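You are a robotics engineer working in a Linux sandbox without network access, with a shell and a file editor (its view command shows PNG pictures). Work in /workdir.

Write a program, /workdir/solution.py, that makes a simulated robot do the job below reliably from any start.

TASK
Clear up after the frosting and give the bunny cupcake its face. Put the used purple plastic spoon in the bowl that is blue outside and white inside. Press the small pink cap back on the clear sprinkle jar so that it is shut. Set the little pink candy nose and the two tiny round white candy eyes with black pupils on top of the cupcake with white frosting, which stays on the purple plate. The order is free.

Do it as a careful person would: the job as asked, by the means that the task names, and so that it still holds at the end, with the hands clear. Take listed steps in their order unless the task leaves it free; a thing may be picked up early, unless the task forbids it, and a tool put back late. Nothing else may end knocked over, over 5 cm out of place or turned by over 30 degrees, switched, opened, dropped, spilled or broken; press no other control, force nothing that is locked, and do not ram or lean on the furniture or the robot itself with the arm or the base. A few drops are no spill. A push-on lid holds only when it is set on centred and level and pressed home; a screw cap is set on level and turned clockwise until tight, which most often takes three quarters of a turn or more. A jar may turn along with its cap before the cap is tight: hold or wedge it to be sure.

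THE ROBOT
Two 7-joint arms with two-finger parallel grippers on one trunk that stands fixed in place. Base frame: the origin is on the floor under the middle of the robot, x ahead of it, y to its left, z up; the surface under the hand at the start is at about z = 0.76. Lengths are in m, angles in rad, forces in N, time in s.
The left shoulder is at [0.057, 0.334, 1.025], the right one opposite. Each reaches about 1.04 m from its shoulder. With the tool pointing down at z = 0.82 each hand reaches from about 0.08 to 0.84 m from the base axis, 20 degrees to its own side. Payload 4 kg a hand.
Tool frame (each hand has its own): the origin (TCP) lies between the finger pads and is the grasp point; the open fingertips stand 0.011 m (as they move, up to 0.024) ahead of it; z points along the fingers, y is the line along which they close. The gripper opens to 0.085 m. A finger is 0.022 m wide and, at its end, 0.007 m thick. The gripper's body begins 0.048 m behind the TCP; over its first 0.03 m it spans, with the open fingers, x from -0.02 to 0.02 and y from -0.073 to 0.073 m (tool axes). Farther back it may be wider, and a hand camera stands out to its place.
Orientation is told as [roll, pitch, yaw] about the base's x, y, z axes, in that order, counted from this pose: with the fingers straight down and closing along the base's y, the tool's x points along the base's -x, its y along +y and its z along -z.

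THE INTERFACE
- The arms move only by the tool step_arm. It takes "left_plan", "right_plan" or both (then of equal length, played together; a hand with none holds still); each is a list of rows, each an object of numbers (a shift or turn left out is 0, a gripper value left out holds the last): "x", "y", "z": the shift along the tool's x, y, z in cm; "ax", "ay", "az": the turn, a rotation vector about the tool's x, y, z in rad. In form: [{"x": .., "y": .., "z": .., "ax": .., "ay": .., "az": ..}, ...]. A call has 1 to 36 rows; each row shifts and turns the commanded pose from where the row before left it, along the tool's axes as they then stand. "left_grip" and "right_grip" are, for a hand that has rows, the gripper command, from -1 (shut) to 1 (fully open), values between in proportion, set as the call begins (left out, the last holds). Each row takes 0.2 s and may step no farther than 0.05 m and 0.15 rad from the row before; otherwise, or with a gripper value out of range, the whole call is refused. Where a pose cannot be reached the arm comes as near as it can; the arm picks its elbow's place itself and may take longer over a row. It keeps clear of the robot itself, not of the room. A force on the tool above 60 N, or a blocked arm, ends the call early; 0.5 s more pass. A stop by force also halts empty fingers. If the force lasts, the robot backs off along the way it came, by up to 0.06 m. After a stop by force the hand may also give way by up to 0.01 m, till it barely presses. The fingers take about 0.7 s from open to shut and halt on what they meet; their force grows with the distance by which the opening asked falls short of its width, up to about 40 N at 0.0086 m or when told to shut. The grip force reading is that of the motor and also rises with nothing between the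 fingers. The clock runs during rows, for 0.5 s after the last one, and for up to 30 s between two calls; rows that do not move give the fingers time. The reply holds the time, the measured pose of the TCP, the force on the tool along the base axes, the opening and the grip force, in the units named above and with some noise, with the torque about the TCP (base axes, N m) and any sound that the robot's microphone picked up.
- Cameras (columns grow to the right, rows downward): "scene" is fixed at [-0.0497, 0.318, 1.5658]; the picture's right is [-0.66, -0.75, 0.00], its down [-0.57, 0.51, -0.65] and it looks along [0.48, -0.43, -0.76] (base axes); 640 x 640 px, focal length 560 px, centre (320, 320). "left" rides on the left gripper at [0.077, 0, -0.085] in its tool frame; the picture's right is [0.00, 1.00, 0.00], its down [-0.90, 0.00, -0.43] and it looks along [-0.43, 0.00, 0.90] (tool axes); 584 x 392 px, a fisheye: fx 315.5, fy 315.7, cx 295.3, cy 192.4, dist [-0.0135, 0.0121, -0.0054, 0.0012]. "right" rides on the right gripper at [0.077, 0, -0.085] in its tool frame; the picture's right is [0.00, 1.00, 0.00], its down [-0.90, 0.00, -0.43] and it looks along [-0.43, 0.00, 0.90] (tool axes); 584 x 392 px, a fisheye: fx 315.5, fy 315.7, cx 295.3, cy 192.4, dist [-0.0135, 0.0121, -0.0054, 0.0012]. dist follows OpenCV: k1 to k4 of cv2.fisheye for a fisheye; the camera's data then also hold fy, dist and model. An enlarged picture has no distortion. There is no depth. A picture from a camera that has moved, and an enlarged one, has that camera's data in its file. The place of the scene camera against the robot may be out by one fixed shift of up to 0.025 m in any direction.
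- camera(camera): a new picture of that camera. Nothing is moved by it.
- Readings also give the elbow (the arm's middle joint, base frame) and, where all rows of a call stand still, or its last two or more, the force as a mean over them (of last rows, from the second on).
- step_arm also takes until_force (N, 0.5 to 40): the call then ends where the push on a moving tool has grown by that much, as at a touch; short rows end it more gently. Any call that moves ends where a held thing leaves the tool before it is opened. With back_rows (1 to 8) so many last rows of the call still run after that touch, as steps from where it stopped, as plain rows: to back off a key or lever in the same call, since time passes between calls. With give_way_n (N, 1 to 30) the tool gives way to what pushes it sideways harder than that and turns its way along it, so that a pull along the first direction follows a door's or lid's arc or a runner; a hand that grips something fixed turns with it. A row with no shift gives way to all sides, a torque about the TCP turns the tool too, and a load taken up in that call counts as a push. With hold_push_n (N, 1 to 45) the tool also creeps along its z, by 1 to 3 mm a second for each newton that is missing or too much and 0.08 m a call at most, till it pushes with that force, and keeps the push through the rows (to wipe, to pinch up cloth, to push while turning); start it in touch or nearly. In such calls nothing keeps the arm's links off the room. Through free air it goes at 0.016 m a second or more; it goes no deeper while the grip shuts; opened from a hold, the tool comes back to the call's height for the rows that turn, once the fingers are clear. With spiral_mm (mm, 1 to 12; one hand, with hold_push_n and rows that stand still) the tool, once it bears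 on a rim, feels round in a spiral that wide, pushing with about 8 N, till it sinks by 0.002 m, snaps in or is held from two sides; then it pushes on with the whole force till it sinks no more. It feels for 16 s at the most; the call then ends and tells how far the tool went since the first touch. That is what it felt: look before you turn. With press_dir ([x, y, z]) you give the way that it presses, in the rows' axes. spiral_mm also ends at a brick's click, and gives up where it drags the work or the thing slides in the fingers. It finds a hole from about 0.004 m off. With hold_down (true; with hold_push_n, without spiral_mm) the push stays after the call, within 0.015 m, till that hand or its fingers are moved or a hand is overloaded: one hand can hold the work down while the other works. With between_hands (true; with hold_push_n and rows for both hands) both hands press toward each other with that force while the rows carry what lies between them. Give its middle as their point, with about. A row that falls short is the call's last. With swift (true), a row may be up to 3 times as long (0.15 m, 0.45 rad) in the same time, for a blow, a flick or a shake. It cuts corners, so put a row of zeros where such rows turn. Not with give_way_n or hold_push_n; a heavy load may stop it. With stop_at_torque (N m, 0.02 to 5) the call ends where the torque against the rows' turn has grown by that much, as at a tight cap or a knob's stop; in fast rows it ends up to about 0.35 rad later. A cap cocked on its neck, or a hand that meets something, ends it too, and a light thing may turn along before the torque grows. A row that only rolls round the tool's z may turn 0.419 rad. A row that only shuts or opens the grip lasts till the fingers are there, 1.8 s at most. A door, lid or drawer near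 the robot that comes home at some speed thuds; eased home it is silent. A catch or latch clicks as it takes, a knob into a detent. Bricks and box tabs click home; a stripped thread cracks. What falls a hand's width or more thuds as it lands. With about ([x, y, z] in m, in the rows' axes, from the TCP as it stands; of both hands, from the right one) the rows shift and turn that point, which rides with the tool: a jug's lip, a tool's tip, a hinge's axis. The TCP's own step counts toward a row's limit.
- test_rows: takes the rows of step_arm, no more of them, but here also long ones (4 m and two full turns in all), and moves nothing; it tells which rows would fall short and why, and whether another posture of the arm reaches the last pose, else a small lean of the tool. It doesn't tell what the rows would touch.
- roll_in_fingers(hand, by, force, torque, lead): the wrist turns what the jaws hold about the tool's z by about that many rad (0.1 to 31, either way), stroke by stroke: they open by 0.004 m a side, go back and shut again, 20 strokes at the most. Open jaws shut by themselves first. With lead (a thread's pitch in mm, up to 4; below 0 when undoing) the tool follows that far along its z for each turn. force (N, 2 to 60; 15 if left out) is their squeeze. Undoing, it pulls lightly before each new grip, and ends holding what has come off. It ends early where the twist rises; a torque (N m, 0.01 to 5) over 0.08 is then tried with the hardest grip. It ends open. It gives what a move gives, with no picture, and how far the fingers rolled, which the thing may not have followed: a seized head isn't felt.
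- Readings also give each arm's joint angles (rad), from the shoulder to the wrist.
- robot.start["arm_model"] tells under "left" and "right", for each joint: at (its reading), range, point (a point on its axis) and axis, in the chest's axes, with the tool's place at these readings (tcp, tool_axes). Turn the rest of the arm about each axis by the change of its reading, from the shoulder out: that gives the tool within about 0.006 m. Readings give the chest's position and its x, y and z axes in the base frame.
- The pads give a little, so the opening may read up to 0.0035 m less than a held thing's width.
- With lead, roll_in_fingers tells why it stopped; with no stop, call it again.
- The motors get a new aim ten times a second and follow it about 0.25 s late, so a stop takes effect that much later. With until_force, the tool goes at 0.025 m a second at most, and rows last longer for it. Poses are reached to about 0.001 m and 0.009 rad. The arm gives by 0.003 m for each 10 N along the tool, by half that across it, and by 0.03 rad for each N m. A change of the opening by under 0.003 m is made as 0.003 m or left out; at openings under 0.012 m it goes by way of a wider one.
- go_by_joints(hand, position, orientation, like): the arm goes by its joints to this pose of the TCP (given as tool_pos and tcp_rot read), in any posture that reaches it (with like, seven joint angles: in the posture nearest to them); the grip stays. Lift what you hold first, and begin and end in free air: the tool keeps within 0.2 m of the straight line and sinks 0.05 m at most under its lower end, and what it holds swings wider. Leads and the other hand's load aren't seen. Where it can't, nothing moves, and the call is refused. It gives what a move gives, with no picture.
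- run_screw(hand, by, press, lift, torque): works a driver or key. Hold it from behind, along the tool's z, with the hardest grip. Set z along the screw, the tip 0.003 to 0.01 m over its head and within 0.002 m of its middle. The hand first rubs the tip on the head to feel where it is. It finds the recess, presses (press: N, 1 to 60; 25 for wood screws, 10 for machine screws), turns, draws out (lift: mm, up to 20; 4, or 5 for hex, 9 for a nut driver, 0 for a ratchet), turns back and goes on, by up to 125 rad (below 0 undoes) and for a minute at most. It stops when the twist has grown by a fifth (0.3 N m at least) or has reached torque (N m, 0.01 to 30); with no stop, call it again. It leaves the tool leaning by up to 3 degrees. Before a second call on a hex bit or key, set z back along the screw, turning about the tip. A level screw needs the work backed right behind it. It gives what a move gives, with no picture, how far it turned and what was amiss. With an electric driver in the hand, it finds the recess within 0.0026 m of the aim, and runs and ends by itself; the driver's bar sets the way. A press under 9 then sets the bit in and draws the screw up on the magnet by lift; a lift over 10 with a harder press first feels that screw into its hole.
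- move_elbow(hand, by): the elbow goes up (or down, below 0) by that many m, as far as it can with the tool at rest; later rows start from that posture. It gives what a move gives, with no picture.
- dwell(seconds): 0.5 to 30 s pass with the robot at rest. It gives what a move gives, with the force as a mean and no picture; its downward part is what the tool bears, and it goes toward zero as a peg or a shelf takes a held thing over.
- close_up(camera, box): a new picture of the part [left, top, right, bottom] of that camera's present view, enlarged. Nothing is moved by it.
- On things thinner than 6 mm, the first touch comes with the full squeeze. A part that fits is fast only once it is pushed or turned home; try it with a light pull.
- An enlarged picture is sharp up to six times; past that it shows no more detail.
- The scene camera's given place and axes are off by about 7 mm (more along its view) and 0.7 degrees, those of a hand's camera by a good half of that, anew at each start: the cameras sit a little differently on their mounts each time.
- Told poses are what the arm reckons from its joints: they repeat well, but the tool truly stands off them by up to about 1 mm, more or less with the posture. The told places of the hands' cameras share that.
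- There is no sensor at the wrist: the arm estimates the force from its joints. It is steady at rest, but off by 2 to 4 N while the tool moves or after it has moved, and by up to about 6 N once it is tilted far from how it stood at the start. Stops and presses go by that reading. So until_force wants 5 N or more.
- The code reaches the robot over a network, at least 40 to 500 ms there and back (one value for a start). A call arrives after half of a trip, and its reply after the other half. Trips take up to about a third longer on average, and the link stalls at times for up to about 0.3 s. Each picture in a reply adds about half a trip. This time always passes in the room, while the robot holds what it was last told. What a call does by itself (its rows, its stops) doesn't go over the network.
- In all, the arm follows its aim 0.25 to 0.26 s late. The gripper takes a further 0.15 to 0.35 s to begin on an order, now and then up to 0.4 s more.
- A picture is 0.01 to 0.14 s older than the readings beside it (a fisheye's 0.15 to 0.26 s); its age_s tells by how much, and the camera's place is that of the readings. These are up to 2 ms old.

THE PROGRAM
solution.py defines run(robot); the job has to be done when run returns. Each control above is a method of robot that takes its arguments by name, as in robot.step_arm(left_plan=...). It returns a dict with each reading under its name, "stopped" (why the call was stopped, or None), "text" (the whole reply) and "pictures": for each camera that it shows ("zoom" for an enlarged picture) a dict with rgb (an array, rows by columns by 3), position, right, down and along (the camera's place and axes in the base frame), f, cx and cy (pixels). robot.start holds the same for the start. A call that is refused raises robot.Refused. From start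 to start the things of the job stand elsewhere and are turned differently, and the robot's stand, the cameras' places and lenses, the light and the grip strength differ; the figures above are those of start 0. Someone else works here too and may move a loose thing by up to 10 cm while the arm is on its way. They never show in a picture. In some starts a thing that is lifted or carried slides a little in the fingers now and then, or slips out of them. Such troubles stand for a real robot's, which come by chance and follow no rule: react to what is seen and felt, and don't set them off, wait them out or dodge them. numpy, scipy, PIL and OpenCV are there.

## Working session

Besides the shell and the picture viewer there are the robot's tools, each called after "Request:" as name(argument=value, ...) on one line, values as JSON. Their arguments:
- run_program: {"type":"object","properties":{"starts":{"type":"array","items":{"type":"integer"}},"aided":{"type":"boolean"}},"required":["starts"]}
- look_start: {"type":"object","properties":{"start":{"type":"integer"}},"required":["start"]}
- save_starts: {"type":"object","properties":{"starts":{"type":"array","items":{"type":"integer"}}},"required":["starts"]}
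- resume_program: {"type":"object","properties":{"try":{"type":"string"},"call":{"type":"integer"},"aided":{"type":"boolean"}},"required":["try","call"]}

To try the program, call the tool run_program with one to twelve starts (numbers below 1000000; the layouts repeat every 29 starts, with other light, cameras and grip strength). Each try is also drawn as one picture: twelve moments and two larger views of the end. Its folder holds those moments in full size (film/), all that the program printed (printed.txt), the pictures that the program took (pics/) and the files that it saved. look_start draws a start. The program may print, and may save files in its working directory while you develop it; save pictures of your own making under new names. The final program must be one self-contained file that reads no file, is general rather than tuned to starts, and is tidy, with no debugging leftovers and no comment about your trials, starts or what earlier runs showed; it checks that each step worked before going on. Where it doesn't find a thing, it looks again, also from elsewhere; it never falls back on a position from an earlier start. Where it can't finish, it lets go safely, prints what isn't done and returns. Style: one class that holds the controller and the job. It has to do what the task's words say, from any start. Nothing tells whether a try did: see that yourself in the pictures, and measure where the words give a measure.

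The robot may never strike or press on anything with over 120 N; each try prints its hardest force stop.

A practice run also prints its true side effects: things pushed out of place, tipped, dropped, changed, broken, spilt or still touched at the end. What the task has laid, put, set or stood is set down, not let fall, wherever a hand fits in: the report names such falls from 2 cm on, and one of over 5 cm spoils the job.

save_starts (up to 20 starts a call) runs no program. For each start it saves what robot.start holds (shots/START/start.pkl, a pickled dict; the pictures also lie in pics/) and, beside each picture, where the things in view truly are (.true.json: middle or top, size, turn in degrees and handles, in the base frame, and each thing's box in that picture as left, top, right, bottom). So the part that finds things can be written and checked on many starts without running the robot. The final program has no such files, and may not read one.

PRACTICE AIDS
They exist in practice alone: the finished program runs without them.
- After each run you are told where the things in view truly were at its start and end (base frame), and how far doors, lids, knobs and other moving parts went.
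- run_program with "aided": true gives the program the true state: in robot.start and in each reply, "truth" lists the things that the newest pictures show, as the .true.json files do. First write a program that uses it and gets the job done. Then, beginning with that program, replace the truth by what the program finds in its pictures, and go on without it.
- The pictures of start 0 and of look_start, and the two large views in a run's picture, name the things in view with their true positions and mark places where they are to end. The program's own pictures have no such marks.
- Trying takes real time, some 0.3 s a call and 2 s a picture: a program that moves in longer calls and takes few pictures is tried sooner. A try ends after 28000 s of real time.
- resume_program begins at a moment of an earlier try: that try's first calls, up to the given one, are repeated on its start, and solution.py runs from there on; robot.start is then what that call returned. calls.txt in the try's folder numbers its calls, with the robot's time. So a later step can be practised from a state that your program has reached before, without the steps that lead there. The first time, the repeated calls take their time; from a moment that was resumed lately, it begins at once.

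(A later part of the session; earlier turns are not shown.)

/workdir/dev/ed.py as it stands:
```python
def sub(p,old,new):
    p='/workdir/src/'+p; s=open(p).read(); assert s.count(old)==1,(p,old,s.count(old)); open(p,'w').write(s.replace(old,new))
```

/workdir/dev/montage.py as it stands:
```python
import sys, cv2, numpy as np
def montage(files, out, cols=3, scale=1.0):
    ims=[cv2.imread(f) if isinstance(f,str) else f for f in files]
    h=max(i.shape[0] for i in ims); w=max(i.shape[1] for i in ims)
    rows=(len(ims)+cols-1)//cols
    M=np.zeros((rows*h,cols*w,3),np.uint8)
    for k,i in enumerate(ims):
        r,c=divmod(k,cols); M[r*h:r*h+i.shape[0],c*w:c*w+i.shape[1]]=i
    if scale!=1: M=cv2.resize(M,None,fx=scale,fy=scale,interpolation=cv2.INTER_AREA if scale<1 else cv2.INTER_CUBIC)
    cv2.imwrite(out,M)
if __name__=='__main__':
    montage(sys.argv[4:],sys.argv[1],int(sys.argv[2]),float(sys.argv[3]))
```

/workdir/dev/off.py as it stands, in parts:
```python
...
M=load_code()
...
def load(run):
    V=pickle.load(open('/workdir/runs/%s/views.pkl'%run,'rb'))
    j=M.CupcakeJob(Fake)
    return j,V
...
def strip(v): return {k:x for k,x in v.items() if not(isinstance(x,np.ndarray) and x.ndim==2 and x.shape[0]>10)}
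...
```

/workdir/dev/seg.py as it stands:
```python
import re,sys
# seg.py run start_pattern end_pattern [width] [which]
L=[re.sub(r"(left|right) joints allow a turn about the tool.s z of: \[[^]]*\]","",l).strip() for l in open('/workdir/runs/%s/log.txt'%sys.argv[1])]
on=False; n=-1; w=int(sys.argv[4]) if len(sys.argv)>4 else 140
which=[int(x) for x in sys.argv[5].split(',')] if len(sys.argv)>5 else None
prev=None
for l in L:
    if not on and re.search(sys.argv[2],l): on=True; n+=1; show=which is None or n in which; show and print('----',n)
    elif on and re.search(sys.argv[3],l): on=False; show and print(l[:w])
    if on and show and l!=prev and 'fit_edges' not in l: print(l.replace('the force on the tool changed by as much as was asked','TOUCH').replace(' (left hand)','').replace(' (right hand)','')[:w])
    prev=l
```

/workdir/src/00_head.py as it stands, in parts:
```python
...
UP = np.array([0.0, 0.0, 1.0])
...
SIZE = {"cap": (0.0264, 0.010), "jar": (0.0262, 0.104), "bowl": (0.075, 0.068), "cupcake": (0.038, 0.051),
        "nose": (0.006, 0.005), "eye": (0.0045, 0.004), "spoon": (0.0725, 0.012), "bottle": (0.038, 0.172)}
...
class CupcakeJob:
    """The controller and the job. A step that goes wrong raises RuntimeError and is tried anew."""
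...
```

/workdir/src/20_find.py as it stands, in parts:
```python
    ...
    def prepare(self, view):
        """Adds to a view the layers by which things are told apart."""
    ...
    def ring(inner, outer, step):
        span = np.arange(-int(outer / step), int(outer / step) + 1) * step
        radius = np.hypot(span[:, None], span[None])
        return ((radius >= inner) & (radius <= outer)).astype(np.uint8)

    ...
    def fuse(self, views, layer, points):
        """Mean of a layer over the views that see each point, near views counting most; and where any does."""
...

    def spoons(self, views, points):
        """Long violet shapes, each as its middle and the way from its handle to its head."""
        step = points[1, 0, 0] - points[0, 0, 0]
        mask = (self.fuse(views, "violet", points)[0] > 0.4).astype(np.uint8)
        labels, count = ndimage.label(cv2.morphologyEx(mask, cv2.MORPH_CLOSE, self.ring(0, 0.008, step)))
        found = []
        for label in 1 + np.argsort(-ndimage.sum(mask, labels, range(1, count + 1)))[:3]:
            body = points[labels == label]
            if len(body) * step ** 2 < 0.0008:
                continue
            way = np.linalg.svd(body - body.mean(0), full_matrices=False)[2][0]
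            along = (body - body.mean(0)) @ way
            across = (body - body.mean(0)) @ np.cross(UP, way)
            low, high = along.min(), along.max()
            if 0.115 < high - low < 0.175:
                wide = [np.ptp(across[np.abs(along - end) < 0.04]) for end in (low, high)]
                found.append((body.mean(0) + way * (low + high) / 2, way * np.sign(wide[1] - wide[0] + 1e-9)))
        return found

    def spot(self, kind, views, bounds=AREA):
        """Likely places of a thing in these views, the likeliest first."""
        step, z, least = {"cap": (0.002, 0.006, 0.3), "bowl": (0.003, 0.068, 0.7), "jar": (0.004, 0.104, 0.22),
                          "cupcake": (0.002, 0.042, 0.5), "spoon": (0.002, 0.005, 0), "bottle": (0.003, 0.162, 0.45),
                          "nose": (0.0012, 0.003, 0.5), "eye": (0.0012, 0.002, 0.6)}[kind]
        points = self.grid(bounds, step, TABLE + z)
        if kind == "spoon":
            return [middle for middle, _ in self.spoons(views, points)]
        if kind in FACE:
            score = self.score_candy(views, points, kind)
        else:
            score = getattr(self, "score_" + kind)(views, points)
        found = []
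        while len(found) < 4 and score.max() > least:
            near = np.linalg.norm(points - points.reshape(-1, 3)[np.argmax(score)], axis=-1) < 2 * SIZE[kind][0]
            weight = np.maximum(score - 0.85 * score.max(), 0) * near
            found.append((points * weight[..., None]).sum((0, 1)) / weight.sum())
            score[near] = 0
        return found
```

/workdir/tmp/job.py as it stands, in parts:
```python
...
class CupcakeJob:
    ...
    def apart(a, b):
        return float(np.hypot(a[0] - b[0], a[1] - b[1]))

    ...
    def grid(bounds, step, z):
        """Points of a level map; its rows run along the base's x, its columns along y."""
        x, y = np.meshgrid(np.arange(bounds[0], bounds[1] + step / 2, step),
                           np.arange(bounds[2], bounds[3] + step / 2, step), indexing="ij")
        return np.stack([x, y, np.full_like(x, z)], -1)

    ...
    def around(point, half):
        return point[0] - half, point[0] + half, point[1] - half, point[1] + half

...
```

```bash
cd /workdir/dev; python3 seg.py 032_start58001 "> stow_spoon" "< stow" 170 0 | grep -v -E "> measure|amount|VIEW" | head -90
```

```text
---- 0
> stow_spoon
> find bowl
> peer right bowl [0.5618 -0.2494 0.8280] 0.0000
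#133 l t277.1 n26 [0.3606 0.4802 1.0389] F [-0.9, -1.4, 0.0] w 0.0850 g0.0
#134 r t281.4 n17 [0.5320 -0.2496 0.9498] F [0.5, 0.6, 1.1] w 0.0846 g0.0
< measure [0.5609 -0.2496 0.8280] ERR[bowl] mm [-1.1  0.4] z 0.794 tilt 0 cpu0.0
> find spoon right
> peer right spoon [0.5228 -0.3803 0.7650] 0.0000
#136 r t284.9 n10 [0.4826 -0.3797 0.9204] F [-0.4, -0.5, 2.6] w 0.0846 g0.0
< measure [0.5220 -0.3799 0.7650] ERR[spoon] mm [-0.   0.1] z 0.766 tilt 0 cpu0.0
> pick right spoon [0.5220 -0.3799 0.7650]
< best_pose [0.5218 -0.3791 0.7837 3.2910 0.0000] cpu0.1
#138 r t287.8 n7 [0.5221 -0.3792 0.8913] F [0.0, 1.0, 3.1] w 0.0601 g0.1
#139 r t290.8 n11 [0.5213 -0.3792 0.8536] F [0.0, 0.1, 0.0] w 0.0601 g0.1
< measure [0.5219 -0.3800 0.7650] ERR[spoon] mm [-0.1 -0. ] z 0.766 tilt 0 cpu0.1
> grasp right spoon [0.5217 -0.3792 0.7837 3.2910 0.0000] 0.0030
#141 r t293.6 n7 [0.5224 -0.3796 0.8016] F [-0.2, 1.0, 2.9] w 0.0281 g0.0
#142 r t295.6 n6 [0.5216 -0.3787 0.7912] F [-0.8, 0.2, 1.7] w 0.0281 g0.0
#143 r t298.7 n20 [0.5216 -0.3789 0.7837] F [-0.6, -0.1, 3.3] w 0.0281 g0.0 stopped in row 12: TOUCH; the commanded pose now
#144 r t299.7 n1 [0.5216 -0.3791 0.7849] F [-1.4, -0.9, 1.3] w 0.0281 g0.0
#145 r t301.9 n4 [0.5216 -0.3791 0.7849] F [-1.3, -0.9, 1.2] w 0.0035 g0.0
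#146 r t304.2 n4 [0.5216 -0.3790 0.7849] F [-1.3, -0.9, 1.2] w 0.0016 g0.0
#147 r t305.8 n4 [0.5216 -0.3791 0.7849] F [-1.4, -1.0, 1.2] w 0.0016 g0.0
#148 r t307.8 n6 [0.5217 -0.3788 0.7990] F [-0.9, 0.3, -1.3] w 0.0016 g0.1
> check_load
> lose
!! RuntimeError the spoon is not between the fingers
> recover
> let_go right 0.0096 0.1060
#149 r t309.8 n4 [0.5216 -0.3788 0.7990] F [-1.0, 0.3, -1.2] w 0.0090 g0.1
#150 r t313.4 n14 [0.5217 -0.3794 0.9048] F [-1.0, -1.4, -3.0] w 0.0090 g0.0
> stow_spoon
> find bowl
> peer right bowl [0.5609 -0.2496 0.8280] 1.2000
#151 r t317.7 n17 [0.5537 -0.2790 0.9498] F [-0.4, -0.7, 1.3] w 0.0850 g0.1
< measure [0.5623 -0.2508 0.8280] ERR[bowl] mm [ 0.3 -0.8] z 0.794 tilt 0 cpu0.0
> find spoon right
> peer right spoon [0.5220 -0.3797 0.7791] 1.2000
#153 r t322.4 n16 [0.4819 -0.3851 0.9201] F [-1.5, 0.2, 1.5] w 0.0850 g0.1
< measure [0.5061 -0.4733 0.7650] ERR[spoon] mm [ 0.1 -1.3] z 0.766 tilt 0 cpu0.0
> pick right spoon [0.5061 -0.4733 0.7650]
< best_pose [0.5062 -0.4725 0.7837 2.9877 0.0000] cpu0.1
#155 r t325.8 n9 [0.5072 -0.4728 0.8886] F [-1.4, 0.2, 0.5] w 0.0605 g0.1
#156 r t328.5 n10 [0.5060 -0.4722 0.8539] F [1.1, 1.9, 1.2] w 0.0605 g0.0
< measure [0.4948 -0.4702 0.7650] ERR[spoon] mm [-11.2   1.8] z 0.766 tilt 0 cpu0.1
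!! RuntimeError the spoon has been moved, or is hidden from this side
> recover
> let_go right 0.0685 0.0511
#158 r t330.9 n4 [0.5061 -0.4723 0.8541] F [1.1, 1.9, 1.2] w 0.0683 g0.1
#159 r t333.5 n9 [0.5064 -0.4725 0.9051] F [0.9, -0.2, 0.2] w 0.0683 g0.1
> stow_spoon
> find bowl
> peer right bowl [0.5623 -0.2508 0.8280] 0.0000
#160 r t337.0 n13 [0.5329 -0.2461 0.9511] F [0.0, -0.3, -0.6] w 0.0850 g0.1
< measure [0.5610 -0.2496 0.8280] ERR[bowl] mm [-1.   0.4] z 0.794 tilt 0 cpu0.0
> find spoon right
> peer right spoon [0.5061 -0.4733 0.7650] 0.0000
#162 r t341.1 n13 [0.4658 -0.4676 0.9204] F [0.0, 0.5, 2.0] w 0.0850 g0.1
< measure [0.5018 -0.4710 0.7650] ERR[spoon] mm [-4.2  1. ] z 0.766 tilt 0 cpu0.0
> pick right spoon [0.5018 -0.4710 0.7650]
< best_pose [0.5019 -0.4702 0.7837 3.0274 0.0000] cpu0.1
#164 r t344.1 n7 [0.5016 -0.4704 0.8887] F [-0.7, 1.2, 1.3] w 0.0605 g0.0
#165 r t347.0 n10 [0.5023 -0.4700 0.8538] F [0.5, -0.6, 3.9] w 0.0605 g0.0
< measure [0.4959 -0.4701 0.7650] ERR[spoon] mm [-10.1   1.9] z 0.766 tilt 0 cpu0.1
> grasp right spoon [0.4960 -0.4693 0.7837 3.0274 0.0000] 0.0030
#167 r t349.7 n7 [0.4960 -0.4700 0.8018] F [0.0, -0.7, 2.1] w 0.0285 g0.1
#168 r t351.7 n6 [0.4961 -0.4688 0.7909] F [-0.8, 0.3, 2.5] w 0.0285 g0.1
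#169 r t354.6 n20 [0.4962 -0.4686 0.7837] F [-0.8, 0.2, 3.9] w 0.0285 g0.3 stopped in row 10: TOUCH; the commanded pose now
#170 r t355.6 n1 [0.4959 -0.4690 0.7848] F [0.7, 1.3, 1.5] w 0.0285 g0.0
#171 r t357.7 n4 [0.4960 -0.4690 0.7848] F [0.7, 1.2, 1.5] w 0.0148 g24.4
#172 r t359.7 n6 [0.4963 -0.4691 0.7985] F [-2.1, -1.2, -3.8] w 0.0148 g24.9
> check_load
> bring_over right bowl 0.0750
< best_pose [0.5581 -0.2328 0.8231 1.8064 -0.5200] cpu0.1
#173 r t366.0 n26 [0.5579 -0.2326 0.9071] F [-2.4, -1.2, 0.9] w 0.0144 g24.6
#174 r t367.7 n5 [0.5585 -0.2327 0.8983] F [-2.4, -1.5, 1.1] w 0.0144 g25.0
< measure [0.5669 -0.2410 0.8280] ERR[bowl] mm [-1.1  2. ] z 0.794 tilt 0 cpu0.1
> check_load
#176 r t371.9 n14 [0.5579 -0.2327 0.8457] F [-1.7, -0.8, 2.1] w 0.0144 g24.8
#177 r t373.7 n18 [0.5583 -0.2322 0.8410] F [-0.2, -2.3, 0.3] w 0.0144 g24.6 stopped in row 5: TOUCH; the commanded pose now l
> lose
> let_go right 0.0300 0.0900
#178 r t375.8 n4 [0.5586 -0.2331 0.8416] F [-1.0, -2.3, 1.0] w 0.0296 g0.2
#179 r t379.1 n12 [0.5580 -0.2323 0.9314] F [-1.1, 0.6, -0.5] w 0.0296 g0.1
#180 r t380.9 n5 [0.5588 -0.2329 0.9316] F [-1.4, 0.0, 1.0] w 0.0296 g0.0
> peer right bowl [0.5610 -0.2496 0.8280]
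#181 r t382.9 n6 [0.5533 -0.2203 0.9500] F [-0.4, -1.5, 1.9] w 0.0850 g0.1
#183 r t388.3 n19 [0.3610 -0.4803 1.0414] F [-0.4, 0.2, 1.3] w 0.0850 g0.1
```

```bash
cd /workdir/dev; cat > mk_spoons.py <<'EOF'
from off import *
import os
rows=[]
for run in [r for r in sorted(os.listdir('/workdir/runs')) if r[:3] in sys.argv[1].split(',')]:
    f='/workdir/runs/%s/views.pkl'%run
    if not os.path.exists(f): continue
    D=pickle.load(open(f,'rb'))
    if not isinstance(D,dict) or 'gain' not in D or len(D['views'])<12: continue
    T=[t for v in D['views'][:10] for t in v['truth'] or [] if t['name']=='plastic spoon' and t['centre'][1]<0.2]
    last=T[0]
    rows.append((run,0,[strip(v) for v in D['views'][:10]],last,D['mount'],D['gain']))
    for i,v in enumerate(D['views']):
        T=[t for t in v['truth'] or [] if t['name']=='plastic spoon' and t['centre'][1]<0.2]
        if T: last=T[0]
        if 'dist' in v and 'stow_spoon' in v['tag'] and 'survey' not in v['tag'] and last['centre'][2]<0.77 and not v['load']:
            rows.append((run,i,[strip(v)],last,D['mount'],D['gain']))
    if run=='032_start145012': rows.append((run,52,[strip(v) for v in D['views'][52:62]],last,D['mount'],D['gain'])); print(last, [t for v in D['views'][:10] for t in v['truth'] if t['name'] in('cereal bowl','turntable platter','cake turntable','plastic plate')][:12])
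pickle.dump(rows,open('/workdir/tmp/spoons.pkl','wb')); print(len(rows))
EOF
rm -f /workdir/tmp/caps.pkl; python3 mk_spoons.py 027,029,031,032
python3 - <<'EOF'
from ed import sub
s=open('/workdir/src/20_find.py').read()
a=s.index('    def spoons(self'); b=s.index('    def spot(self')
s=s[:a]+'''    def spoons(self, views, points):
        """Long violet shapes, each as its middle and the way from its handle to its head. One end may be hidden."""
        step = points[1, 0, 0] - points[0, 0, 0]
        mask = (self.fuse(views, "violet", points)[0] > 0.4).astype(np.uint8)
        table = self.fuse(views, "table", points)[0]
        labels, count = ndimage.label(cv2.morphologyEx(mask, cv2.MORPH_CLOSE, self.ring(0, 0.008, step)))
        found = []
        for label in 1 + np.argsort(-ndimage.sum(mask, labels, range(1, count + 1)))[:3]:
            body = points[labels == label]
            if len(body) * step ** 2 < 0.0006:
                continue
            way = np.linalg.svd(body - body.mean(0), full_matrices=False)[2][0]
            ends = [body.mean(0) + out * ((body - body.mean(0)) @ out).max() for out in (way, -way)]
            bare = [table[np.linalg.norm(points - end, axis=-1) < 0.025].mean() for end in ends]
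            end, out = ends[np.argmax(bare)], way * np.sign(bare[0] - bare[1] + 1e-9)
            length, breadth = self.apart(*ends), np.ptp(body[(end - body) @ out < 0.04] @ np.cross(UP, way))
            self.dbg.append((length, breadth, max(bare), len(body) * step ** 2))
            if 0.055 < length < 0.175 and max(bare) > 0.3:
                found.append((end - out * max(length / 2, SIZE["spoon"][0]), out * np.sign(breadth - 0.023)))
        return found

'''+s[b:]
open('/workdir/src/20_find.py','w').write(s)
EOF
cat > t_spoon.py <<'EOF'
from off import *
rows=pickle.load(open('/workdir/tmp/spoons.pkl','rb'))
j=M.CupcakeJob(Fake); E=[]; G=[]
for run,i,V,t,j.mount,j.gain in rows:
    V=[j.prepare(dict(v)) for v in V]; c=np.array(t['centre']); j.dbg=[]
    pts=j.grid(M.AREA,0.002,0.765) if len(V)>1 else j.grid(j.around(c,0.18),0.0015,0.765)
    F=j.spoons(V,pts); a=np.radians(t['turn'] if 'turn' in t else t['turned']); w=np.array([np.cos(a),np.sin(a),0])
    res=[((m-c)@w*1000,(m-c)@np.cross(M.UP,w)*1000,np.degrees(np.arctan2(np.cross(w,d)[2],w@d))) for m,d in F]
    look=len(V)>1 or j.apart(V[0]['position'],c)<0.1
    if len(F)==1 and abs(res[0][0])<5 and abs(res[0][1])<3 and abs(res[0][2])<4: E.append(res[0]); G.append(j.dbg[0] if j.dbg else [0]*4)
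    elif F or look: print(run,i,'near' if look else 'far',np.round(res).tolist(),np.round(j.dbg,4).tolist())
np.set_printoptions(precision=4,suppress=True)
print(len(E),np.mean(E,0),np.std(E,0)); print(np.percentile(G,[0,5,25,50,75,95,100],axis=0)); print(np.histogram([g[1] for g in G],np.arange(0.008,0.045,0.002)))
EOF
python3 t_spoon.py
```

```text
{'name': 'plastic spoon', 'centre': [0.437, -0.433, 0.766], 'size': [0.145, 0.032, 0.012], 'yaw': -29.0, 'tilt': 0, 'foot_top_z': [0.76, 0.772]} [{'name': 'cereal bowl', 'centre': [0.381, -0.28, 0.794], 'size': [0.15, 0.148, 0.068], 'yaw': -179.0, 'tilt': 0, 'foot_top_z': [0.76, 0.828]}, {'name': 'plastic plate', 'centre': [0.35, -0.094, 0.77], 'size': [0.184, 0.184, 0.019], 'yaw': 93.0, 'tilt': 0, 'foot_top_z': [0.76, 0.779]}, {'name': 'cereal bowl', 'centre': [0.381, -0.28, 0.794], 'size': [0.15, 0.148, 0.068], 'yaw': -179.0, 'tilt': 0, 'foot_top_z': [0.76, 0.828]}, {'name': 'plastic plate', 'centre': [0.35, -0.094, 0.77], 'size': [0.184, 0.184, 0.019], 'yaw': 93.0, 'tilt': 0, 'foot_top_z': [0.76, 0.779]}, {'name': 'cereal bowl', 'centre': [0.381, -0.28, 0.794], 'size': [0.15, 0.148, 0.068], 'yaw': -179.0, 'tilt': 0, 'foot_top_z': [0.76, 0.828]}, {'name': 'plastic plate', 'centre': [0.695, -0.234, 0.77], 'size': [0.184, 0.184, 0.019], 'yaw': 86.0, 'tilt': 0, 'foot_top_z': [0.76, 0.779]}, {'name': 'turntable platter', 'centre': [0.665, -0.48, 0.823], 'moves': 'turns', 'axis': [0.0, 0.0, 1.0], 'pivot': [0.665, -0.48, 0.82], 'now': 0.0, 'shut_open': [0.0, 360.0]}, {'name': 'cereal bowl', 'centre': [0.381, -0.28, 0.794], 'size': [0.15, 0.148, 0.068], 'yaw': -179.0, 'tilt': 0, 'foot_top_z': [0.76, 0.828]}, {'name': 'plastic plate', 'centre': [0.695, -0.234, 0.77], 'size': [0.184, 0.184, 0.019], 'yaw': 86.0, 'tilt': 0, 'foot_top_z':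 [0.76, 0.779]}, {'name': 'turntable platter', 'centre': [0.665, -0.48, 0.823], 'moves': 'turns', 'axis': [0.0, 0.0, 1.0], 'pivot': [0.665, -0.48, 0.82], 'now': 0.0, 'shut_open': [0.0, 360.0]}, {'name': 'cereal bowl', 'centre': [0.381, -0.28, 0.794], 'size': [0.15, 0.148, 0.068], 'yaw': -179.0, 'tilt': 0, 'foot_top_z': [0.76, 0.828]}, {'name': 'turntable platter', 'centre': [0.665, -0.48, 0.823], 'moves': 'turns', 'axis': [0.0, 0.0, 1.0], 'pivot': [0.665, -0.48, 0.82], 'now': 0.0, 'shut_open': [0.0, 360.0]}]
185Traceback (most recent call last):
  File "/workdir/dev/t_spoon.py", line 7, in <module>
    F=j.spoons(V,pts); a=np.radians(t['turn'] if 'turn' in t else t['turned']); w=np.array([np.cos(a),np.sin(a),0])
                                                                  ~^^^^^^^^^^
KeyError: 'turned'
```

```bash
cd /workdir; wc -l src/*; cat src/00_head.py src/05_move.py src/10_camera.py
```

```text
   72 src/00_head.py
  167 src/05_move.py
  175 src/10_camera.py
  167 src/20_find.py
   85 src/30_room.py
  224 src/40_look.py
  407 src/50_job.py
    4 src/90_run.py
 1301 total
"""Shuts the sprinkle jar, gives the cupcake its face and puts the spoon in the bowl."""
import itertools

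import cv2
import numpy as np
from scipy import ndimage
from scipy.optimize import least_squares, minimize
from scipy.spatial.transform import Rotation

PI = np.pi
UP = np.array([0.0, 0.0, 1.0])
RAISED = np.array([0.0, 0.0, 1.0, 0.0, 0.0])
UPRIGHT = np.array([1.0, 1.0, 1.0, 1.0, 0.0])
HANDS = ("left", "right")
SIDE = {"left": 1.0, "right": -1.0}
OTHER = {"left": "right", "right": "left"}
SHOULDER = np.array([0.06, 0.33, 1.025])
ARM_LENGTH = 0.727  # shoulder to wrist, with the elbow still a little bent
HAND_LENGTH = 0.31  # wrist to TCP
CAMERA = np.array([0.077, 0.0, -0.085])  # in the tool frame
TABLE = 0.76
AREA = (0.16, 0.96, -0.76, 0.64)
LEVELS = np.array([4, 12, 20, 28, 36, 46, 56, 66, 78, 90, 105, 120, 140, 160, 175, 190]) / 1000

# Radius and height of the things; the cupcake's height is with its plate.
SIZE = {"cap": (0.0264, 0.010), "jar": (0.0262, 0.104), "bowl": (0.075, 0.068), "cupcake": (0.038, 0.051),
        "nose": (0.006, 0.005), "eye": (0.0045, 0.004), "spoon": (0.0725, 0.012), "bottle": (0.038, 0.172)}
LABEL = (0.0615, 0.084)  # heights of the edges of the label's light band
# Opening on the way down, opening asked for the hold, height of the last look before a thing is taken.
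# An eye is a small dome that springs out of a firm grip, so it is only just pinched.
GRIPS = {"cap": (0.068, 0.050, 0.03), "nose": (0.022, 0.006, 0.033), "eye": (0.018, 0.0078, 0.033),
         "spoon": (0.028, 0.003, 0.07)}
NECK = 0.0245  # radius of the jar's neck and of the cap's inside
# The way of the cap's low lip: how far past the neck's wall, how deep under the rim, and how much the cap is tilted.
HOOK = ((-0.0035, -0.003, 0.25), (-0.0035, 0.0035, 0.25), (0.0015, 0.0035, 0.25), (0.004, 0.0035, 0.02), (0.0035, 0.019, 0.0))
# Places of the face's parts, from the middle of the frosting.
FACE = {"nose": [(0.021, 0.0, 0.0)], "eye": [(0.005, 0.016, 0.0), (0.005, -0.016, 0.0)]}
# Poses are (x, y, z, yaw, lean): the TCP's place, its turn about the vertical, its tilt about the closing line.
PARK = {hand: np.array([0.36, 0.48 * SIDE[hand], 1.04, PI, 0]) for hand in HANDS}
POSTURE = [0.0, 0.2, -0.5, 1.4, 0.1, 1.55, 2.6]  # joint angles from which an arm reaches all over the table
SURVEY = {"left": [(0.52, 0.40, 1.03, 1.5 * PI), (0.52, 0.20, 1.00, 1.5 * PI), (0.58, 0.18, 1.03, PI),
                   (0.52, 0.22, 1.03, 0.5 * PI), (0.52, 0.00, 1.00, 0.5 * PI)],
          "right": [(0.52, -0.02, 1.00, 1.5 * PI), (0.52, -0.28, 1.03, 1.5 * PI), (0.55, -0.32, 1.03, PI),
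                    (0.52, -0.20, 1.00, 0.5 * PI), (0.52, -0.48, 1.03, 0.5 * PI)]}


class CupcakeJob:
    """The controller and the job. A step that goes wrong raises RuntimeError and is tried anew."""

    def __init__(self, robot):
        self.robot = robot
        self.state = robot.start
        self.lens = {}
        for hand in HANDS:
            view, (place, turn) = robot.start["pictures"][hand], self.pose(hand)
            self.lens[hand] = dict(view, hand=hand, turn=turn, from_tcp=(view["position"] - place) @ self.axes(view))
        self.mount = {hand: np.zeros(6) for hand in HANDS}
        self.gain = {hand: np.ones(3) for hand in HANDS}
        self.middle = {}
        self.votes = None
        self.known = {kind: [] for kind in SIZE}
        self.face = {kind: [] for kind in FACE}
        self.blanks = []  # where eyes lie on the cupcake with their pupils down
        self.load = None
        self.twists = itertools.cycle((0.0, 0.26, 0.13, -0.13))
        self.snapped = False
        self.overturned = False
        self.spoon_way = None
        self.swing = 0.0  # after a failure, things are looked at from another side
        self.shunned = np.nan  # and gripped at another yaw
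        self.missed = []  # where the last look before a grip showed nothing; a thing found there again was only hidden
        self.finished = set()

    # ---------------------------------------------------------------- moving

    @staticmethod
    def turn(yaw, lean=0.0):
        return Rotation.from_euler("yz", [lean, yaw]).as_matrix() @ np.diag([-1.0, 1.0, -1.0])

    @staticmethod
    def apart(a, b):
        return float(np.hypot(a[0] - b[0], a[1] - b[1]))

    def pose(self, hand):
        turn = Rotation.from_euler("xyz", self.state[hand + "_tcp_rot"]).as_matrix() @ self.turn(0)
        return np.array(self.state[hand + "_tool_pos"], float), turn

    def width(self, hand):
        return self.state[hand + "_width"]

    def where(self, hand):
        """The hand's present pose; the yaw is counted on through the wrist's whole range."""
        place, turn = self.pose(hand)
        forearm = place - HAND_LENGTH * turn[:, 2] - self.state[hand + "_elbow"]
        about = np.arctan2(forearm[1], forearm[0]) + PI - SIDE[hand] * self.state[hand + "_joint angles"][6]
        yaw = np.arctan2(-turn[0, 1], turn[1, 1])
        return np.array([*place, about + (yaw - about + PI) % (2 * PI) - PI, np.arctan2(turn[2, 0], -turn[2, 2])])

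    @staticmethod
    def shoulder(hand):
        return SHOULDER * [1, SIDE[hand], 1]

    def yaws(self, hand, place):
        """The least and the greatest yaw that the wrist allows over a place."""
        way = place[:3] - self.shoulder(hand)
        return np.arctan2(way[1], way[0]) + np.array([0.9, 2 * PI - 0.9])

    def in_reach(self, hand, pose):
        """The pose, drawn toward the shoulder as far as is needed to reach it."""
        arm = pose[:3] - HAND_LENGTH * self.turn(*pose[3:])[:, 2] - self.shoulder(hand)
        out = np.hypot(arm[0], arm[1])
        excess = max(out - np.sqrt(ARM_LENGTH ** 2 - arm[2] ** 2), 0)
        return pose - np.append(arm[:2] / out * excess, np.zeros(3))

    def holding(self, point, yaw, lean, offset):
        """The pose at which a point given in the tool frame lies at a point of the room."""
        return np.array([*(point - self.turn(yaw, lean) @ offset), yaw, lean])

    def rows_through(self, hand, frames):
        """The rows that lead the TCP through these (place, turn)."""
        rows = []
        for (place, turn), (goal, new) in zip([self.pose(hand), *frames], frames):
            values = (*(100 * turn.T @ (goal - place)), *Rotation.from_matrix(turn.T @ new).as_rotvec())
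            rows.append(dict(zip(("x", "y", "z", "ax", "ay", "az"), map(float, values))))
        return rows

    def rows(self, hand, path, pace):
        poses = []
        for last, goal in zip([self.where(hand), *path], path):
            count = max(np.linalg.norm((goal - last)[:3]) / pace, np.abs(goal - last)[3:].sum() / 0.12, 1)
            poses += list(np.linspace(last, goal, int(np.ceil(count)) + 1)[1:])
        return self.rows_through(hand, [(pose[:3], self.turn(*pose[3:])) for pose in poses])

    def play(self, plans, rest=0, width=None, **limits):
        """Plays rows, then some still ones. Tells whether a touch that was asked for ended them."""
        count = max(map(len, plans.values())) + rest
        for first in range(0, count, 36):
            call = {hand + "_plan": (rows + [{"x": 0.0}] * count)[first:min(first + 36, count)]
                    for hand, rows in plans.items()}
            if width is not None:
                call.update({hand + "_grip": float(np.clip(width / 0.0425 - 1, -1, 1)) for hand in plans})
            self.state = self.robot.step_arm(**call, **limits)
            self.snapped |= any(line.startswith("heard") and "snap" in line for line in self.state["text"].split("\n"))
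            why = self.state["stopped"] or ""
            if "as much as was asked" in why:
                return True
            if "left the tool" in why:
                if not self.load:
                    return False
                self.lose()
            if why or "out of reach" in self.state["text"]:
                raise RuntimeError(why or "a pose is out of reach")
        return False

    def move(self, hand, pose, pace=0.04, rest=3, **options):
        return self.play({hand: self.rows(hand, [pose], pace)}, rest, **options)

    def swivel(self, hand, goal, new, width=None):
        """Goes straight to a place while the hand turns the shortest way to any attitude."""
        place, turn = self.pose(hand)
        spin = Rotation.from_matrix(new @ turn.T).as_rotvec()
        frames = [(place + part * (goal - place), Rotation.from_rotvec(part * spin).as_matrix() @ turn)
                  for part in np.linspace(0, 1, 25)[1:]]
        self.play({hand: self.rows_through(hand, frames)}, 3, width)

    def shift(self, hand, way, pace, rest=0, **options):
        """Shifts the commanded pose without turning it."""
        count = int(np.ceil(np.linalg.norm(way) / pace))
        row = dict(zip("xyz", map(float, 100 * self.pose(hand)[1].T @ way / count)))
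        return self.play({hand: [row] * count}, rest, **options)

    def settle(self, hand, pose):
        """Takes out what is left of the way to a pose; the arm doesn't follow the smallest steps."""
        for _ in range(2):
            miss = pose[:3] - self.pose(hand)[0]
            if np.linalg.norm(miss) > 0.0008:
                self.shift(hand, miss, 0.005, rest=3)

    def lower(self, hand, pose):
        """Comes down to a pose through what should be free air."""
        if self.move(hand, pose, pace=0.005, until_force=9):
            raise RuntimeError("the hand met something on its way down")

    def touch(self, hand, depth, force=5, pace=0.001):
        return self.shift(hand, -depth * UP, pace, until_force=force)

    def grip(self, hand, width, rest=4):
        self.play({hand: []}, rest, width)

    def rise(self, hand, by, pace=0.02, **options):
        self.move(hand, self.in_reach(hand, self.where(hand) + by * RAISED), pace, **options)

    def travel(self, hand, goal, width=None):
        """Goes to a pose, or as far over it as is needed, clear of all that lies on the way.

        An empty hand keeps to one level. A load is carried low, rather round tall things than over them,
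        and away from the table's front edge."""
        pace, slope, bends = (0.02, 0.02, (0, 0.06, -0.06, 0.12, -0.12)) if self.load else (0.03, 0, (0,))
        relief = np.maximum(self.relief([pace])[0], TABLE + 0.01)
        body = self.body(max(self.width(hand), width or 0))
        start = self.where(hand)
        steps = np.arange(int(max(self.apart(start, goal) / pace, np.abs(goal - start)[3:].sum() / 0.12)) + 2)
        across = np.cross(UP, (goal - start)[:3]) / max(self.apart(start, goal), 0.1)
        end = goal + max(self.lowest(goal, body, relief) + 0.02 - goal[2], 0) * RAISED
        routes = []
        for bend in bends:
            path = np.linspace(start, goal, len(steps))
            path[:, :3] += bend * np.sin(PI * steps / steps[-1])[:, None] * across
            need = np.array([self.lowest(pose, body, relief) + 0.02 for pose in path])
            need[[0, -1]] = max(need[0], start[2]), end[2]
            path[:, 2] = (need - slope * np.maximum(np.abs(steps - steps[:, None]) - 1, 0)).max(1)
            cost = path[:, 2].mean() + 0.1 * abs(bend) + 2 * np.maximum(0.3 - path[:, 0], 0).max()
            routes.append((cost, [*path, end]))
        path = min(routes, key=lambda route: route[0])[1]
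        self.play({hand: self.rows(hand, [self.in_reach(hand, pose) for pose in path], 1.5 * pace)}, 3, width)

    def hover(self, hand, pose, width=None):
        self.travel(hand, pose, width)
        if self.where(hand)[2] > pose[2] + 0.002:
            self.lower(hand, pose)

    def park(self, hand):
        if np.linalg.norm(self.where(hand) - PARK[hand]) > 0.05:
            self.travel(hand, PARK[hand])

    def unfold(self, hand):
        """Changes the arm's posture if its shoulder or wrist is turned over, or a joint is near its end."""
        angles = np.array(self.state[hand + "_joint angles"])
        if angles[[1, 5]].min() < 0 or np.abs(angles[[0, 2, 4]]).max() > 2.4:
            self.rise(hand, max(1.08 - self.where(hand)[2], 0), pace=0.04)
            self.state = self.robot.go_by_joints(hand=hand, position=[0.42, 0.24 * SIDE[hand], 1.12],
                                                 orientation=[0, 0, 0], like=POSTURE)

    def hand_for(self, *places):
        """The hand that reaches these places best."""
        return min(HANDS, key=lambda hand: max(self.apart(place, self.shoulder(hand)) for place in places))

    def serves(self, hand, place):
        return SIDE[hand] * place[1] > -0.3 and 0.12 < self.apart(place, self.shoulder(hand)) < 0.85

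    # ---------------------------------------------------------------- cameras

    @staticmethod
    def axes(view):
        return np.column_stack([view["right"], view["down"], view["along"]])

    def eye_of(self, view, mount=None):
        """Place and axes (columns right, down, along) of a view, with the mount's error taken out."""
        mount = self.mount[view["hand"]] if mount is None else mount
        axes = self.axes(view)
        return view["position"] + axes @ mount[:3], axes @ Rotation.from_rotvec(mount[3:]).as_matrix()

    @staticmethod
    def fisheye(view, angle):
        k, s = view["dist"], angle * angle
        return angle * (1 + s * (k[0] + s * (k[1] + s * (k[2] + s * k[3]))))

    def pixels(self, view, points):
        place, axes = self.eye_of(view)
        x, y, z = np.moveaxis(((points - place) @ axes).astype(np.float32), -1, 0)
        if "dist" in view:
            off = np.hypot(x, y) + 1e-9
            scale = self.fisheye(view, np.minimum(np.arctan2(off, z), 1.4)) / off
        else:
            scale = 1 / np.maximum(z, 1e-6)
        return np.stack([view["cx"] + view["f"] * x * scale,
                         view["cy"] + view.get("fy", view["f"]) * y * scale], -1).astype(np.float32)

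    def rays(self, view, pixels):
        """Directions of pixels in the camera's own axes."""
        x = (pixels[..., 0] - view["cx"]) / view["f"]
        y = (pixels[..., 1] - view["cy"]) / view.get("fy", view["f"])
        if "dist" not in view:
            return np.stack([x, y, np.ones_like(x)], -1)
        off = np.hypot(x, y) + 1e-9
        angle = off.copy()
        for _ in range(4):
            angle += off - self.fisheye(view, angle)
        return np.stack([np.sin(angle) * x / off, np.sin(angle) * y / off, np.cos(angle)], -1)

    def on_plane(self, view, rays, z, mount=None):
        place, axes = self.eye_of(view, mount)
        way = rays @ axes.T
        return place + way * ((z - place[2]) / np.minimum(way[..., 2:], -1e-3))

    @staticmethod
    def sample(image, pixels):
        flat = pixels.reshape(-1, pixels.shape[-2], 2)
        out = cv2.remap(image, flat, None, cv2.INTER_LINEAR)
        return out.reshape(pixels.shape[:-1] + image.shape[2:])

    @staticmethod
    def grid(bounds, step, z):
        """Points of a level map; its rows run along the base's x, its columns along y."""
        x, y = np.meshgrid(np.arange(bounds[0], bounds[1] + step / 2, step),
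                           np.arange(bounds[2], bounds[3] + step / 2, step), indexing="ij")
        return np.stack([x, y, np.full_like(x, z)], -1)

    @staticmethod
    def around(point, half):
        return point[0] - half, point[0] + half, point[1] - half, point[1] + half

    def unroll(self, view, points, layer="rgb"):
        """What a view shows at these points, and where the hand leaves it in sight."""
        pixels = self.pixels(view, points)
        return self.sample(view[layer], pixels), self.sample(view["clear"], pixels) > 250

    @staticmethod
    def reach(width):
        """How far the fingertips stand ahead of the TCP."""
        return float(np.interp(width, [0, 0.021, 0.04, 0.054, 0.068, 0.085],
                               [0.0239, 0.0243, 0.0228, 0.0205, 0.0175, 0.0114]))

    def hand_boxes(self, width):
        """The hand as boxes (low and high corner) in its tool frame; the fingers come first."""
        half, tip = width / 2, self.reach(width)
        boxes = []
        for low, high in (([-0.011, half, tip - 0.038], [0.011, half + 0.007, tip]),
                          ([-0.013, half + 0.006, tip - 0.045], [0.013, half + 0.0135, tip - 0.006]),
                          ([-0.019, min(half, 0.02), tip - 0.062], [0.019, half + 0.033, tip - 0.040])):
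            boxes += [(low, high), ([low[0], -high[1], low[2]], [high[0], -low[1], high[2]])]
        boxes += [([-0.021, -0.060, -0.056], [0.021, 0.060, -0.036]),
                  ([-0.021, -0.073, -0.095], [0.021, 0.073, -0.052]),
                  ([-0.040, -0.040, -0.200], [0.040, 0.040, -0.093]),
                  ([-0.055, -0.018, -0.200], [-0.030, 0.018, -0.082]),
                  ([0.030, -0.017, -0.200], [0.099, 0.017, -0.081]),
                  ([0.030, -0.046, -0.200], [0.078, 0.046, -0.133])]
        return np.array(boxes)

    def clear_mask(self, view):
        """255 where the camera looks past its own fingers."""
        rows, cols = view["rgb"].shape[:2]
        pixels = np.stack(np.meshgrid(np.arange(1.5, cols, 4), np.arange(1.5, rows, 4)), -1)
        place, axes = self.eye_of(view)
        tcp, turn = view["tool"]
        way = self.rays(view, pixels) @ (turn.T @ axes).T + 1e-9
        origin = turn.T @ (place - tcp)
        margin = 0.002 if self.mount[view["hand"]].any() else 0.007
        clear = np.ones(way.shape[:2], bool)
        for low, high in self.hand_boxes(view["width"])[:8]:
            a, b = (low - margin - origin) / way, (high + margin - origin) / way
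            clear &= np.minimum(a, b).max(-1) > np.maximum(a, b).min(-1)
        return cv2.resize(clear.astype(np.uint8) * 255, (cols, rows), interpolation=cv2.INTER_NEAREST)

    def white_balance(self, views):
        """Gains for red, green and blue that make the light sides of the fingers a plain grey."""
        greys = []
        for view in views:
            place, turn = view["tool"]
            sides = [[0.011, side * (view["width"] / 2 + 0.004), z] for side in (-1, 1) for z in np.linspace(-0.018, 0.004, 12)]
            greys += list(self.unroll(view, place + np.array([sides]) @ turn.T)[0][0])
        grey = np.median(greys, 0) + 0.5
        return grey.mean() / grey

    def table_matches(self, views, slack):
        """Patches of the table's pattern seen in two views, as {(view, view): (rays, rays)}."""
        step, half = 0.0015, 13
        points = self.grid(AREA, step, TABLE)
        wide = half + slack
        maps = []
        for view in views:
            rgb, seen = self.unroll(view, points)
            grey = np.log(rgb.astype(np.float32) @ np.float32([0.5, 0.3, 0.2]) + 20)
            whole = cv2.erode(seen.astype(np.uint8), np.ones((2 * wide + 1,) * 2, np.uint8), borderValue=0)
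            maps.append((cv2.GaussianBlur(grey, (0, 0), 0.7) - cv2.GaussianBlur(grey, (0, 0), 4), whole))
        places = np.array([self.eye_of(view)[0] for view in views])
        pairs = {}
        for r in range(wide, points.shape[0] - wide, 22):
            for c in range(wide, points.shape[1] - wide, 22):
                far = np.linalg.norm(places - points[r, c], axis=1)
                good = [i for i in np.argsort(far) if maps[i][1][r, c] and far[i] < 0.52]
                for j in good[1:]:
                    patch = maps[good[0]][0][r - half:r + half + 1, c - half:c + half + 1]
                    if np.percentile(np.abs(patch), 40) < 0.015:
                        break
                    fit = cv2.matchTemplate(maps[j][0][r - wide:r + wide + 1, c - wide:c + wide + 1],
                                            patch, cv2.TM_CCOEFF_NORMED)
                    peak = self.peak(fit)
                    if fit.max() > 0.7 and 0 < min(peak) and max(peak) < 2 * slack:
                        shift = np.append((peak - slack) * step, 0)
                        pairs.setdefault((good[0], j), []).append((points[r, c], points[r, c] + shift))
        return {pair: [self.rays(views[i], self.pixels(views[i], np.array(spots)[:, k]).astype(float))
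                       for k, i in enumerate(pair)] for pair, spots in pairs.items()}

    @staticmethod
    def peak(score):
        """Row and column of a map's highest point, between its cells."""
        r, c = np.unravel_index(np.argmax(score), score.shape)
        spot = np.array([r, c], float)
        if 0 < r < score.shape[0] - 1 and 0 < c < score.shape[1] - 1:
            for k, (a, b, d) in enumerate((score[r - 1:r + 2, c], score[r, c - 1:c + 2])):
                spot[k] += 0.5 * (a - d) / min(a - 2 * b + d, -1e-9)
        return spot

    def calibrate(self, views):
        """Finds how the hand cameras sit on their mounts: all views must agree on the table's pattern."""
        def misses(guess):
            mounts = dict(zip(HANDS, guess.reshape(2, 6)))
            out = [guess / np.tile(np.repeat([0.004, 0.007], 3), 2)]
            for pair, rays in matches.items():
                a, b = (self.on_plane(views[i], ray, TABLE, mounts[views[i]["hand"]])
                        for i, ray in zip(pair, rays))
                out.append((a - b)[:, :2].ravel() / 0.001)
            return np.concatenate(out)

        for slack, losses in ((14, ("soft_l1", "cauchy")), (3, ("cauchy",))):
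            matches = self.table_matches(views, slack)
            guess = np.concatenate([self.mount[hand] for hand in HANDS])
            for loss in losses:
                guess = least_squares(misses, guess, loss=loss, x_scale=0.005).x
            self.mount = dict(zip(HANDS, guess.reshape(2, 6)))
            self.gain = {hand: self.white_balance([view for view in views if view["hand"] == hand]) for hand in HANDS}
            for view in views:
                self.prepare(view)
```

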